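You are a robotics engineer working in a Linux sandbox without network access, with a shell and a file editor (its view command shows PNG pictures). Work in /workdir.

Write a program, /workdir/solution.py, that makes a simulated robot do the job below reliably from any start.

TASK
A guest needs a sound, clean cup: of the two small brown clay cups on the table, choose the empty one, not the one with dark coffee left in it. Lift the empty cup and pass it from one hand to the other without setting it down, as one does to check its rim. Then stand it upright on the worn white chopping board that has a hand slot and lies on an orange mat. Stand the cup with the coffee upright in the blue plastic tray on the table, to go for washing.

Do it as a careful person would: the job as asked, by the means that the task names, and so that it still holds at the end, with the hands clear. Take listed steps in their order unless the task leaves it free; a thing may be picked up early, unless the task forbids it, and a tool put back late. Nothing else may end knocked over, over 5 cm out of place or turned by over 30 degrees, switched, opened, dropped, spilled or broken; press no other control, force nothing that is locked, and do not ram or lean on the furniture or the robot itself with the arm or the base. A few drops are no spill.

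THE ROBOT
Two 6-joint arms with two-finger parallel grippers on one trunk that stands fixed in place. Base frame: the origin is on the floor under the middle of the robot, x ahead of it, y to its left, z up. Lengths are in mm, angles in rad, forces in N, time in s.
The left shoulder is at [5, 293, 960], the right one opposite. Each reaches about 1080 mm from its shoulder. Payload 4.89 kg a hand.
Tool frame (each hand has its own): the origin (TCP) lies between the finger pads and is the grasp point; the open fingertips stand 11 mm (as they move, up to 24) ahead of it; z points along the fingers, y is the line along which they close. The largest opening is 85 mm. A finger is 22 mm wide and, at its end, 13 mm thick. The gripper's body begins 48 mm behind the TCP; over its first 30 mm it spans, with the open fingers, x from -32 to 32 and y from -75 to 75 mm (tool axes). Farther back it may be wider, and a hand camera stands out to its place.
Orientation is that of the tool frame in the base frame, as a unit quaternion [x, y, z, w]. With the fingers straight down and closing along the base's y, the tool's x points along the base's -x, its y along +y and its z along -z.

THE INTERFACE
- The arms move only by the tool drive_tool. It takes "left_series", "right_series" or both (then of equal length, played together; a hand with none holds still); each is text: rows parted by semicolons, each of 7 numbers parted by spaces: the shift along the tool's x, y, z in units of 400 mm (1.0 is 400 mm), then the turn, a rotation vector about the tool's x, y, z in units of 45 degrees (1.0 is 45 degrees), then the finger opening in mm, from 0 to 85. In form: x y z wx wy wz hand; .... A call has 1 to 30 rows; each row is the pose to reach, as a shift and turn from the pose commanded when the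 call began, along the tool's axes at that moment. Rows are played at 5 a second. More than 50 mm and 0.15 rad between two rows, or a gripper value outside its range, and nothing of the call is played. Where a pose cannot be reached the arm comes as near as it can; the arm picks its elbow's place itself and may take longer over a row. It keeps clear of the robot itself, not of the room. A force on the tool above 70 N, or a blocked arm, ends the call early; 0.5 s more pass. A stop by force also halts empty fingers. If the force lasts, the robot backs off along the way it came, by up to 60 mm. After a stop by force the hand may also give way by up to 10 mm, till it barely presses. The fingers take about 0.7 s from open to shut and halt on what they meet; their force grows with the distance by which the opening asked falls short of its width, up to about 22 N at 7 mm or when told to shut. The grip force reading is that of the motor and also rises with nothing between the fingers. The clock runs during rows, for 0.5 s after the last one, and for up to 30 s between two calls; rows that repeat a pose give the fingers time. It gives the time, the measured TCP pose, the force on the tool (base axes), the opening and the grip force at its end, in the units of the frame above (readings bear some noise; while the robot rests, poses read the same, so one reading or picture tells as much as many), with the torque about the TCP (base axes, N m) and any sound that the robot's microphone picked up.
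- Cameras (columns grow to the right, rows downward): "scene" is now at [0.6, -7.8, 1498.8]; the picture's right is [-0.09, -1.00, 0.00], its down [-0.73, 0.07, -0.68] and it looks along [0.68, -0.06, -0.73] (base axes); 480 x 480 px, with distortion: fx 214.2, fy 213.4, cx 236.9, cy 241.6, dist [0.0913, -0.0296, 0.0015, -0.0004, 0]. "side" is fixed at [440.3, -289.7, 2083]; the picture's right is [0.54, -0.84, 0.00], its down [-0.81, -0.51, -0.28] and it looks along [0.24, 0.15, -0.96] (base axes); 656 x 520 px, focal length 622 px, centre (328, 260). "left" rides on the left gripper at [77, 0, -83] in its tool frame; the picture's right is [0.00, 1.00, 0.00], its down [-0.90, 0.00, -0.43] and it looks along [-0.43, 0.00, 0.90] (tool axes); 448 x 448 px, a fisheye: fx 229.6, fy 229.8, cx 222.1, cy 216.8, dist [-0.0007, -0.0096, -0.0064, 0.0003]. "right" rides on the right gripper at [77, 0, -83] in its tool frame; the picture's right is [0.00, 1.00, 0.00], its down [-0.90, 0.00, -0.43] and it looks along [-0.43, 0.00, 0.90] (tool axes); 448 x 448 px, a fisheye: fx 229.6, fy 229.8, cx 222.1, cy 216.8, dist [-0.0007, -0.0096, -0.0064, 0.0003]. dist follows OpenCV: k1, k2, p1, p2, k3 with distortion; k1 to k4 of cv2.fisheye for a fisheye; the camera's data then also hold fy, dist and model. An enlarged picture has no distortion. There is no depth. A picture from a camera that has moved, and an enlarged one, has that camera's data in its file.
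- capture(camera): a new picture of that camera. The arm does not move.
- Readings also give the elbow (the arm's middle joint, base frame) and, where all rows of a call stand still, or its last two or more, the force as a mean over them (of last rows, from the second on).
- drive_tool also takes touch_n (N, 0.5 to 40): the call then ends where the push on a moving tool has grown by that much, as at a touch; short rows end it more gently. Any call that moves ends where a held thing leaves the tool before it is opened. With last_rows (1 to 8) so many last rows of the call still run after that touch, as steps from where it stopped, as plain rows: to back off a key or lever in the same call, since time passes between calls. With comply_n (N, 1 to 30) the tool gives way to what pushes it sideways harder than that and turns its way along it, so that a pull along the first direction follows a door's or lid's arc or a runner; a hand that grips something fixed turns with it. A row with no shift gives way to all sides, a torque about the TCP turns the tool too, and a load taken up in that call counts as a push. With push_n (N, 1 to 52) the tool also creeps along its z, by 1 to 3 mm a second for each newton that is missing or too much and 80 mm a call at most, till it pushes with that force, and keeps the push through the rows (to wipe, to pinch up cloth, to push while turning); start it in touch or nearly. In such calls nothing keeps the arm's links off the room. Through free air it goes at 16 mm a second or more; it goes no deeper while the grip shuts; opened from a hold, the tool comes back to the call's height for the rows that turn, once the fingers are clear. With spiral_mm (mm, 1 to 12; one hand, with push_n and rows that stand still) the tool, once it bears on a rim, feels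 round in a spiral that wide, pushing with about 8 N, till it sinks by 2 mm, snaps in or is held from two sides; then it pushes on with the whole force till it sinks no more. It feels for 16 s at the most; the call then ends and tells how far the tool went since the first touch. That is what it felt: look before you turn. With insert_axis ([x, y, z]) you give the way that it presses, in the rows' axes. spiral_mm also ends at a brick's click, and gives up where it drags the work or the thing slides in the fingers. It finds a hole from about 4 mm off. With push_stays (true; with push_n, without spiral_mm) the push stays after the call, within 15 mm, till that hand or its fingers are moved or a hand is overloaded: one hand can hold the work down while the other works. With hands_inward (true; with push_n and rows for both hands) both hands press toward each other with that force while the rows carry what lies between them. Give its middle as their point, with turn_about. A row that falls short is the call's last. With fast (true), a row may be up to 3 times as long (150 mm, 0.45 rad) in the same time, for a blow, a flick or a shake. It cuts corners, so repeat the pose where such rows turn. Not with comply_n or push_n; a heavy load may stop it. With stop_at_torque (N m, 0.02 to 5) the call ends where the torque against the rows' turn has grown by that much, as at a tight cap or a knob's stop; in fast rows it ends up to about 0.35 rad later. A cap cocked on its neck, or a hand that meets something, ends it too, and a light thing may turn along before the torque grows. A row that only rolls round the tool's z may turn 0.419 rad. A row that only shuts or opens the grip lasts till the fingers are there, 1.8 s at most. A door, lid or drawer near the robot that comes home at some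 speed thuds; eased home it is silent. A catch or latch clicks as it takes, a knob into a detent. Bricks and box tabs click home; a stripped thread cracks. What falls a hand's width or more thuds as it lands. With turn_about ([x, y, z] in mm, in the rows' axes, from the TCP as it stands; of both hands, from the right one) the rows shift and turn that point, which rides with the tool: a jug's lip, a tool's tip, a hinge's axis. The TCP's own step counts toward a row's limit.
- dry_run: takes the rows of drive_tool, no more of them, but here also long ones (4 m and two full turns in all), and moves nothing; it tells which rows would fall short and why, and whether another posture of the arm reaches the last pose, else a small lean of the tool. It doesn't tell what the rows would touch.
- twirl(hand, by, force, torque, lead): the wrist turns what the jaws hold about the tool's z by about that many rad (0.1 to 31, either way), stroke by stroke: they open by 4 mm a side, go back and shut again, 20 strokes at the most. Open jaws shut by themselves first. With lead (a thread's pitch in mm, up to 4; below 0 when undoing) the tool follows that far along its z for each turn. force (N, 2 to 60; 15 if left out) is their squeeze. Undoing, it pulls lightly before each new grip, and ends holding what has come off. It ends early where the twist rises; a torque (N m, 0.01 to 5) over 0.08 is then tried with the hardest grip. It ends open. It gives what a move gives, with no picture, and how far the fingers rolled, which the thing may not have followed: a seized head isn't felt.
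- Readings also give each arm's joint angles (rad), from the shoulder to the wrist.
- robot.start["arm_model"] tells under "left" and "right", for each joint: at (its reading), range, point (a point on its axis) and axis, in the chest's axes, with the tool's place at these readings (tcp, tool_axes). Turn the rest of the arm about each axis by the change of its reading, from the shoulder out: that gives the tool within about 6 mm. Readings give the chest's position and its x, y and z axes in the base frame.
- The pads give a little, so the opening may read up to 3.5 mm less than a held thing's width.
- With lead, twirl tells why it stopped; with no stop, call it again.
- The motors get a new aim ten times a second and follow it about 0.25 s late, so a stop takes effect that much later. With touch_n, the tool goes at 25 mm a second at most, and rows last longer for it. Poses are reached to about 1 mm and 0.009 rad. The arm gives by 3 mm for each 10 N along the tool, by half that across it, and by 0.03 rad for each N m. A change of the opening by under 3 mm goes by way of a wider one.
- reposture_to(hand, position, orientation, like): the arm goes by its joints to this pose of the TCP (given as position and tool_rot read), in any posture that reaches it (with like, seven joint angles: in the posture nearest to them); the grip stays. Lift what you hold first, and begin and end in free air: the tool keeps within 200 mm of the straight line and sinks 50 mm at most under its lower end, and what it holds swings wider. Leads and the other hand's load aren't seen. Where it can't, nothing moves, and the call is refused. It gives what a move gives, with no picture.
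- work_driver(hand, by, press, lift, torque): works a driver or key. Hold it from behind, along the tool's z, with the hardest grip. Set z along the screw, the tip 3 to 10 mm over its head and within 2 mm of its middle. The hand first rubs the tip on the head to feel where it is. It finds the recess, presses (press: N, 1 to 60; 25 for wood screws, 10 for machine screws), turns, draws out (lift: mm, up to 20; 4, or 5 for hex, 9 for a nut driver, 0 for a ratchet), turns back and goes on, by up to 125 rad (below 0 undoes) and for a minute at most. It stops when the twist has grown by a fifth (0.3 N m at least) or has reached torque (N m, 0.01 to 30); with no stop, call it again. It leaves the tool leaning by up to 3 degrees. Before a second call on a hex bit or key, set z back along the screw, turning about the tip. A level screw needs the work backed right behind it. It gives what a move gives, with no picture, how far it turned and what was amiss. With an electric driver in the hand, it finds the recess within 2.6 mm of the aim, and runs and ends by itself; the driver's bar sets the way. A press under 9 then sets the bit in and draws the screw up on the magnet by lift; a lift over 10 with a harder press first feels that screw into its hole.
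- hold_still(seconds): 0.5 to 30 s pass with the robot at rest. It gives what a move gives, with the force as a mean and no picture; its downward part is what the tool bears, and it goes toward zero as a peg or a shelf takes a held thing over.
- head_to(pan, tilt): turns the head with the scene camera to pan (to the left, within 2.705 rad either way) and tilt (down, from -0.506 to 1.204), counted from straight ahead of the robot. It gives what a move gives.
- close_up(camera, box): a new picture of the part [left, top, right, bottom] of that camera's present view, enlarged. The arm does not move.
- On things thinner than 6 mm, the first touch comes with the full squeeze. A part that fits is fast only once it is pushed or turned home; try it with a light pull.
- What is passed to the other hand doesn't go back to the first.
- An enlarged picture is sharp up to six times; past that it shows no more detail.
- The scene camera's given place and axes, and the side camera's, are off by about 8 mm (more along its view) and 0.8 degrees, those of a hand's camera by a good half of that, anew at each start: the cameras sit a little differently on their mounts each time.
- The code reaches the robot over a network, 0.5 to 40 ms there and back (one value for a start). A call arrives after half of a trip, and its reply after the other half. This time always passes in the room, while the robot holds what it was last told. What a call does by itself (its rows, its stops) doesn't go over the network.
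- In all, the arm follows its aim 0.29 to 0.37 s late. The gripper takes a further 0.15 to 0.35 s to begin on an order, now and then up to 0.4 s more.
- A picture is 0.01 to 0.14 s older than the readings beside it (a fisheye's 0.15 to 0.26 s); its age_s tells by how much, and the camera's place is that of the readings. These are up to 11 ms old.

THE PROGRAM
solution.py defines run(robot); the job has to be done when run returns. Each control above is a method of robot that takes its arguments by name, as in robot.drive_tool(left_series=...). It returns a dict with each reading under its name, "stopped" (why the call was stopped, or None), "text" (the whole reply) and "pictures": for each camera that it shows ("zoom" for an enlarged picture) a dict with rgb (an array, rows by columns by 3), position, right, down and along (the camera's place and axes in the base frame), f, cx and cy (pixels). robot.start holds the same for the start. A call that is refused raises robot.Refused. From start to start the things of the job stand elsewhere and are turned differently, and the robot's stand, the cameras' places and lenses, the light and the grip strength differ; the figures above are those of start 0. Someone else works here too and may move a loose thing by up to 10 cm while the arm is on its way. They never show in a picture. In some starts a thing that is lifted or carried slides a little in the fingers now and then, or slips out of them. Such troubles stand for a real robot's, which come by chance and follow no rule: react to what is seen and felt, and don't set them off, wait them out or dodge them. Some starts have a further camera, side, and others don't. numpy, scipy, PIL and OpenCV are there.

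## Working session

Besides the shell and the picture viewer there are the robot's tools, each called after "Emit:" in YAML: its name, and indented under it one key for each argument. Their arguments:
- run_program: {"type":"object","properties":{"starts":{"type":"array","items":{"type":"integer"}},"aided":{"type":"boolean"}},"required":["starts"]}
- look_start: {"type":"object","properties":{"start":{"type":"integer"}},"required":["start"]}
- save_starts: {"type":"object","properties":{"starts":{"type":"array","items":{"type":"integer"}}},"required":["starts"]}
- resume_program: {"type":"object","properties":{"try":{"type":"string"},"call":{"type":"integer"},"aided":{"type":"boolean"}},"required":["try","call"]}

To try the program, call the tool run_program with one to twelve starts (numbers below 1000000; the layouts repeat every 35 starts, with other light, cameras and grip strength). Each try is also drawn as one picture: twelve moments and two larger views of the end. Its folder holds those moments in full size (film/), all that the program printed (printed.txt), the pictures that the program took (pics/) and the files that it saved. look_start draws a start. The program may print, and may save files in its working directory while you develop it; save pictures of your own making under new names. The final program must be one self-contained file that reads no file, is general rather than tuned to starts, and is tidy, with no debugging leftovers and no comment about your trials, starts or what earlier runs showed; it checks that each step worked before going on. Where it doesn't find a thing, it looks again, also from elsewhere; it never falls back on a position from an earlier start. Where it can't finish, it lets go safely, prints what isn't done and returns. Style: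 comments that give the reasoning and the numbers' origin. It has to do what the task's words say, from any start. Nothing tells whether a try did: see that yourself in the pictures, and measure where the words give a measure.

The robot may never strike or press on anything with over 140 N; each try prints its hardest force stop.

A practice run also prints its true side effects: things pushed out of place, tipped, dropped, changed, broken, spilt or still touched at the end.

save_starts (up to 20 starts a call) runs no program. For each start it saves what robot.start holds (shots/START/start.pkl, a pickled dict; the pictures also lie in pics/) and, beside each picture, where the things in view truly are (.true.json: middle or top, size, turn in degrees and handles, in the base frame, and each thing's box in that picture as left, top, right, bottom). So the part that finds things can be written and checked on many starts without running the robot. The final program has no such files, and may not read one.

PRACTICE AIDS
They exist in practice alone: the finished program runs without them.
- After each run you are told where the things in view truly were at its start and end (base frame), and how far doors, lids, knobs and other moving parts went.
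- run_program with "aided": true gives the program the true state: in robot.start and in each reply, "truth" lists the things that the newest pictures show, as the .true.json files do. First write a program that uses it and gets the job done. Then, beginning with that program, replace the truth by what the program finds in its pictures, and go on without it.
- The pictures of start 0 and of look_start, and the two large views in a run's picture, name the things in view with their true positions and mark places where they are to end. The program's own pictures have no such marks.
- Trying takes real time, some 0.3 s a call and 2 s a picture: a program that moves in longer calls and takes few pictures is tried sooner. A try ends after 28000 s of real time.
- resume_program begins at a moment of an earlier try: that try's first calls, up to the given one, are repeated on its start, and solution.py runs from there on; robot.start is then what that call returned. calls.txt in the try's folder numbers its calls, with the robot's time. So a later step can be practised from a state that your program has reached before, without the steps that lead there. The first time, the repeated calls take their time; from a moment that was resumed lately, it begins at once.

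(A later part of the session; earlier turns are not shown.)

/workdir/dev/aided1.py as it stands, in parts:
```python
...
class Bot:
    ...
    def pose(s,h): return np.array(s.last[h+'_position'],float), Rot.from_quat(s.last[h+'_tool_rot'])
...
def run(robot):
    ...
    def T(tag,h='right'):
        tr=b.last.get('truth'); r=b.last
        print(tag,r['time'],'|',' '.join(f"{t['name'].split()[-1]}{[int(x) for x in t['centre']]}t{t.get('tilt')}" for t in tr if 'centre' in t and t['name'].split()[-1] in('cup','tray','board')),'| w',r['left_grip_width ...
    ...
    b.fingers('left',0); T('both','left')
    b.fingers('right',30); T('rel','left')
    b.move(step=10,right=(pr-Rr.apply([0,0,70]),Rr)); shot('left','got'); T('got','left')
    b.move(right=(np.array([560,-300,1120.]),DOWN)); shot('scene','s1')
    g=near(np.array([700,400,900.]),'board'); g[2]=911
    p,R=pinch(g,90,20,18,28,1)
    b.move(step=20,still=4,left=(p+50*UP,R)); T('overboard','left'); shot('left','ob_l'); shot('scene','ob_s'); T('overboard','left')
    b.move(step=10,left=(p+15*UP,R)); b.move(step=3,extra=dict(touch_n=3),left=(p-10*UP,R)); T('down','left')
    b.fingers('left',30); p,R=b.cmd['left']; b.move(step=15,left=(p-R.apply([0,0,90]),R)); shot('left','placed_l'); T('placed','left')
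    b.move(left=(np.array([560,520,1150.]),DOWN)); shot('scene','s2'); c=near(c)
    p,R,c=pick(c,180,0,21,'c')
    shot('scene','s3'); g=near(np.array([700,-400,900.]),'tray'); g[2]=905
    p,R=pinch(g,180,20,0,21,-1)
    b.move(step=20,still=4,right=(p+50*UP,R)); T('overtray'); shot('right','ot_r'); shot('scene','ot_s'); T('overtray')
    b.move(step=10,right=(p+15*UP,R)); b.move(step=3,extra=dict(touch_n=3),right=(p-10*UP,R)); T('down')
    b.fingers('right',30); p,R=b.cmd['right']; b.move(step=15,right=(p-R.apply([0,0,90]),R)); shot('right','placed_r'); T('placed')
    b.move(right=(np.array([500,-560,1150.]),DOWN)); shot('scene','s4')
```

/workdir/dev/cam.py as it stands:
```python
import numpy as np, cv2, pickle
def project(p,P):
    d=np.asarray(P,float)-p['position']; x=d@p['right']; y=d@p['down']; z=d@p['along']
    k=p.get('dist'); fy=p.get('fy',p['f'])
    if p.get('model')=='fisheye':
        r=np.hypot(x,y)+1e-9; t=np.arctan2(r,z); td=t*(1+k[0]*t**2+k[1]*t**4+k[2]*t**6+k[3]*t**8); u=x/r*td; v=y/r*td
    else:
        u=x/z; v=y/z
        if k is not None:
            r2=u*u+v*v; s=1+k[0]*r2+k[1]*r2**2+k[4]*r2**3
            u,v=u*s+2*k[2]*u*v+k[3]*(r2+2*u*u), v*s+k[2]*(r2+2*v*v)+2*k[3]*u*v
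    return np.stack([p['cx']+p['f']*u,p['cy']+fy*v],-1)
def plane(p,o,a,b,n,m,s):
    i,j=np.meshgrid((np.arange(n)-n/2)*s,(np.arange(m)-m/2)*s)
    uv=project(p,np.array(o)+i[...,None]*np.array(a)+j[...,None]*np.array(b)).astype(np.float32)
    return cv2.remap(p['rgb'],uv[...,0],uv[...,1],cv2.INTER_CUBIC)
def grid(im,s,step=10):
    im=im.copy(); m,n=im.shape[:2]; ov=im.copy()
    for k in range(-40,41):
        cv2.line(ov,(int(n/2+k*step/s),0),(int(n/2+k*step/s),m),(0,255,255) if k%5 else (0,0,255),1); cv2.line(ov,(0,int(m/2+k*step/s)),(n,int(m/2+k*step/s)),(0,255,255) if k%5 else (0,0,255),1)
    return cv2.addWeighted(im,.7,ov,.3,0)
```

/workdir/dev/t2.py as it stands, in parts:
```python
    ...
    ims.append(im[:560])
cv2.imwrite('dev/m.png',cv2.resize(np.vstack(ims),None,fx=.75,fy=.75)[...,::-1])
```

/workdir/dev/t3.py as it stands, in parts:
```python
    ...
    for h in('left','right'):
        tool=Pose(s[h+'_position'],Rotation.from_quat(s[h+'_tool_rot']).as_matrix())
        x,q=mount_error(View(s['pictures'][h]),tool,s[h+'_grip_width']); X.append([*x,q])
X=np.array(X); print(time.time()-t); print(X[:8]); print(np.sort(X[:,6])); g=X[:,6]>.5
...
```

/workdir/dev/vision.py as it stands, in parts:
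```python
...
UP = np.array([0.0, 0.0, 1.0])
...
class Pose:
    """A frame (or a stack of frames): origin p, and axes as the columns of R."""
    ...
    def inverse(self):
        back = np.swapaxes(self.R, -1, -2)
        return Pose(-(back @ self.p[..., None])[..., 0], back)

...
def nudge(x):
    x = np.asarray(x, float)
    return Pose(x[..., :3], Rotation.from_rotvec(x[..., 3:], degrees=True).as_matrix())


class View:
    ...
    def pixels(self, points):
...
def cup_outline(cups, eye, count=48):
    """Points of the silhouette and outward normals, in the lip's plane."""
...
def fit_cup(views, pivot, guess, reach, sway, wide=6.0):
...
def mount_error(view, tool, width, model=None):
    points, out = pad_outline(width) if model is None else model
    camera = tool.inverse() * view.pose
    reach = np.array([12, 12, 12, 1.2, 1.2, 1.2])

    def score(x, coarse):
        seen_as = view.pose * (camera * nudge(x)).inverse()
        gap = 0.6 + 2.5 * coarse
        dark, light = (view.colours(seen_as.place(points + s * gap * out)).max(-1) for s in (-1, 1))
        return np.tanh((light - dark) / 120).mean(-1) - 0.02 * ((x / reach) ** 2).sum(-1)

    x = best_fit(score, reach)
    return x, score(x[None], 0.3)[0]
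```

```bash
cd /workdir; sed -i 's/reach = np.array(\[12, 12, 12, 1.2, 1.2, 1.2\])/reach = np.array([10, 10, 20, 1.0, 1.0, 1.0])/' dev/vision.py; cat > dev/t4.py <<'E'
import sys,time,pickle; sys.path.insert(0,'dev')
from vision import *
np.set_printoptions(precision=1,suppress=True,linewidth=200)
def tool(s,h): return Pose(s[h+'_position'],Rotation.from_quat(s[h+'_tool_rot']).as_matrix())
ims=[]
def draw(v,cup,name):
    im=v.rgb.astype(np.uint8).copy(); P,_=cup_outline(Pose(cup.p[None],cup.R[None]),v.pose.p); u,w=v.pixels(P[0])
    for a,b in zip(u,w): cv2.circle(im,(int(round(a)),int(round(b))),1,(0,255,0),-1)
    cv2.putText(im,name,(3,14),0,.45,(0,255,0),1); ims.append(im[:448,:448])
for i in (1,2):
    L=lambda n: pickle.load(open(f'runs/007_start{i}/{n}.pkl','rb'))
    M={}
    for h in('left','right'):
        p,s=L('cal_'+h[0]); M[h]=nudge(mount_error(View(p),tool(s,h),s[h+'_grip_width'])[0])
    for n,h,air in [('efar','right',0),('epre','right',0),('ein','right',0),('cfar','right',0),('cpre','right',0),('cin','right',0),('placed_l','left',0),('placed_r','right',0),('eup','right',1),('h_r','right',1),('h_l','left',1),('got','left',1),('ob_l','left',1),('cup','right',1),('ot_r','right',1)]:
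        p,s=L(n); v=View(p); v.pose=v.pose*M[h]; T=tool(s,h)
        t=min([t for t in s['truth'] if 'cup' in t['name']],key=lambda t:np.linalg.norm(np.array(t['centre'])-T.p)); c=np.array(t['centre'])+23*UP
        if np.linalg.norm(c-T.p)>200 or t['tilt']>20 or (air and c[2]<960): continue
        t0=time.time()
        if not air:
            g=Pose(c+[40,-30,0]); cup,q,x=fit_cup([v],g,g,[120,120,0,0,0,0],0.0,10); g=cup
            cup2,q,x=fit_cup([v],g,g,[6,6,8,0,0,0],0.0,3); ex=cup2.p-c
        else:
            g=Pose(c+[3,-2,6]); cup,q,x=fit_cup([v],g,g,[12,12,20,15,15,0],0.01); ex=x[3:]
        print(i,n,'err',cup.p-c,ex,'tilt %.1f'%np.degrees(np.arccos(cup.R[2,2])),t['tilt'],'q %.2f t %.2f'%(q,time.time()-t0))
        if air or n in('placed_l','placed_r'): draw(v,cup,f'{i}{n}')
while len(ims)%4: ims.append(ims[0]*0)
cv2.imwrite('dev/m.png',np.vstack([np.hstack(ims[i:i+4]) for i in range(0,len(ims),4)])[...,::-1])
E
python3 dev/t4.py
```

```text
1 efar err [-8.4  5.1  0. ] [-2.4  2.4 -5.4] tilt 0.0 0 q 0.33 t 0.41
1 epre err [ 0.7 -2.2  0. ] [ 1.3 -0.3 -8. ] tilt 0.0 0 q 0.42 t 0.39
1 cfar err [ 1.1 -1.4  0. ] [ 1.9 -2.6 -7.9] tilt 0.0 0 q 0.50 t 0.39
1 cpre err [-7.4 -2.2  0. ] [-1.4 -1.2 -6.1] tilt 0.0 0 q 0.31 t 0.37
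1 cin err [106.8  89.8   0. ] [108.   90.   -0.3] tilt 0.0 0 q 0.39 t 0.37
1 placed_r err [-5.8  4.5  0. ] [ 0.2 -1.  -7. ] tilt 0.0 0 q 0.63 t 0.41
1 cup err [  9.8  -4.  -12.1] [1.8 4.7 0. ] tilt 5.0 6 q 0.49 t 0.21
1 ot_r err [  9.3  -3.2 -11.6] [-1.3  2.7  0. ] tilt 3.0 3 q 0.56 t 0.18
2 efar err [-4.7 -3.8  0. ] [ 1.2 -0.4 -5.1] tilt 0.0 0 q 0.40 t 0.31
2 epre err [-4.8 -4.   0. ] [ 1.2 -0.7 -4.4] tilt 0.0 0 q 0.31 t 0.34
2 ein err [-11.7  -9.3   0. ] [-12.1  -9.   -0. ] tilt 0.0 0 q 0.25 t 0.28
2 cfar err [ 1.4 -1.9  0. ] [ 2.6 -3.8 -8. ] tilt 0.0 0 q 0.47 t 0.27
2 cpre err [ 2.  -1.9  0. ] [ 3.7 -4.7 -8. ] tilt 0.0 0 q 0.41 t 0.26
2 cin err [ 2.1 -2.1  0. ] [ 3.6 -6.  -5.6] tilt 0.0 0 q 0.36 t 0.33
2 placed_l err [-0.6 -0.6  0. ] [-2.  -2.7 -7.9] tilt 0.0 0 q 0.72 t 0.36
2 placed_r err [-5.3  1.3  0. ] [ 0.7 -1.5 -5.1] tilt 0.0 0 q 0.60 t 0.28
2 eup err [ 7.7  2.8 -5.9] [-0.8 -1.   0. ] tilt 1.3 2 q 0.44 t 0.13
2 h_r err [ 5.9  8.8 -8.3] [ 3.6 -3.   0. ] tilt 4.7 2 q 0.56 t 0.14
2 h_l err [-0.2 -4.4 -7.2] [2.6 1.6 0. ] tilt 3.1 2 q 0.49 t 0.12
2 got err [ 0.1 -1.  -4. ] [1.1 1.4 0. ] tilt 1.7 2 q 0.48 t 0.13
2 ob_l err [ 0.4 -1.1 -4.3] [-0.   0.7  0. ] tilt 0.7 2 q 0.63 t 0.13
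2 cup err [ 4.2 -7.3 -7.1] [ 0.6 -1.4  0. ] tilt 1.6 1 q 0.53 t 0.13
2 ot_r err [ 3.7 -6.3 -5.9] [ 1.3 -0.2  0. ] tilt 1.3 1 q 0.47 t 0.13
```

View /workdir/dev/m.png

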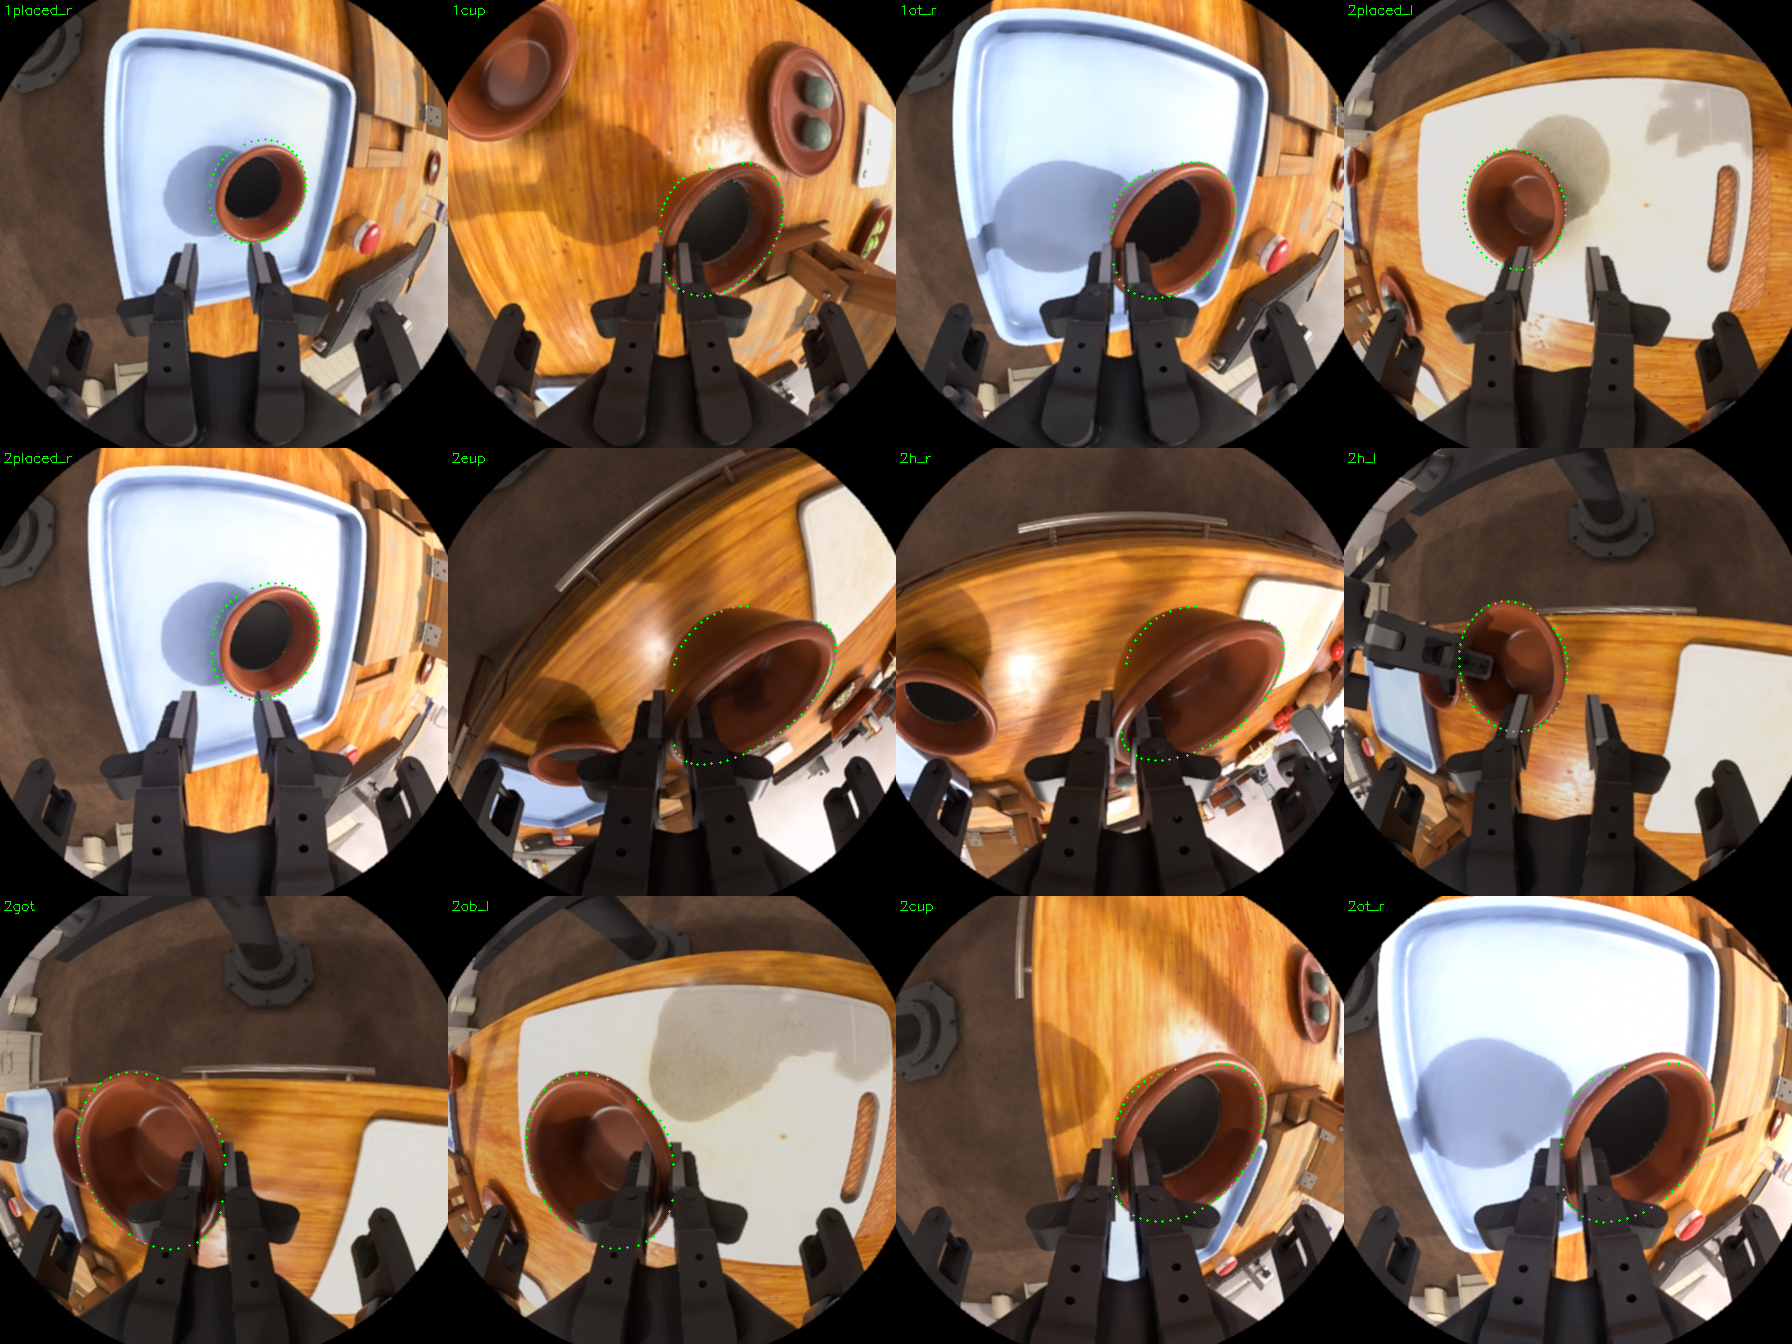

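```bash
cd /workdir; cat > dev/t5.py <<'E'
import sys,time,pickle; sys.path.insert(0,'dev')
from vision import *
import cam
np.set_printoptions(precision=1,suppress=True,linewidth=200)
def tool(s,h): return Pose(s[h+'_position'],Rotation.from_quat(s[h+'_tool_rot']).as_matrix())
L=lambda n: pickle.load(open(f'runs/003_start0/{n}.pkl','rb'))[0]
p=L('a0'); v=View(p); T=v.pose*Pose([77,0,-83],np.array([[0,1,0],[-.9026,0,-.4305],[-.4305,0,.9026]]).T).inverse()
x,q=mount_error(v,T,85.2); print(x,q); M=nudge(x)
def fix(p):
    v=View(p); P=v.pose*M; return {**p,'position':P.p,'right':P.R[:,0],'down':P.R[:,1],'along':P.R[:,2]}
s=.2
a=cam.grid(cam.plane(fix(L('a3')),[651,-51,930],[0,-1,0],[0,0,-1],600,400,s),s)
b=cam.grid(cam.plane(fix(L('a2')),[651,-51,930],[0,-1,0],[0,0,-1],600,400,s),s)
c=cam.grid(cam.plane(fix(L('a1z')),[651,-51,949],[0,-1,0],[-1,0,0],600,600,s),s)
d=cam.grid(cam.plane(fix(L('a4z')),[779,-209,949],[0,-1,0],[-1,0,0],600,600,s),s)
cv2.imwrite('dev/m.png',np.vstack([np.hstack([a,b]),np.hstack([c,d])])[...,::-1]); print(fix(L('a4z'))['position'])
E
python3 dev/t5.py
```

```text
[ 4.8 -3.9  1.5 -0.2  0.3  0.5] 0.5287261844214804
[ 684.7 -203.2 1087.8]
```

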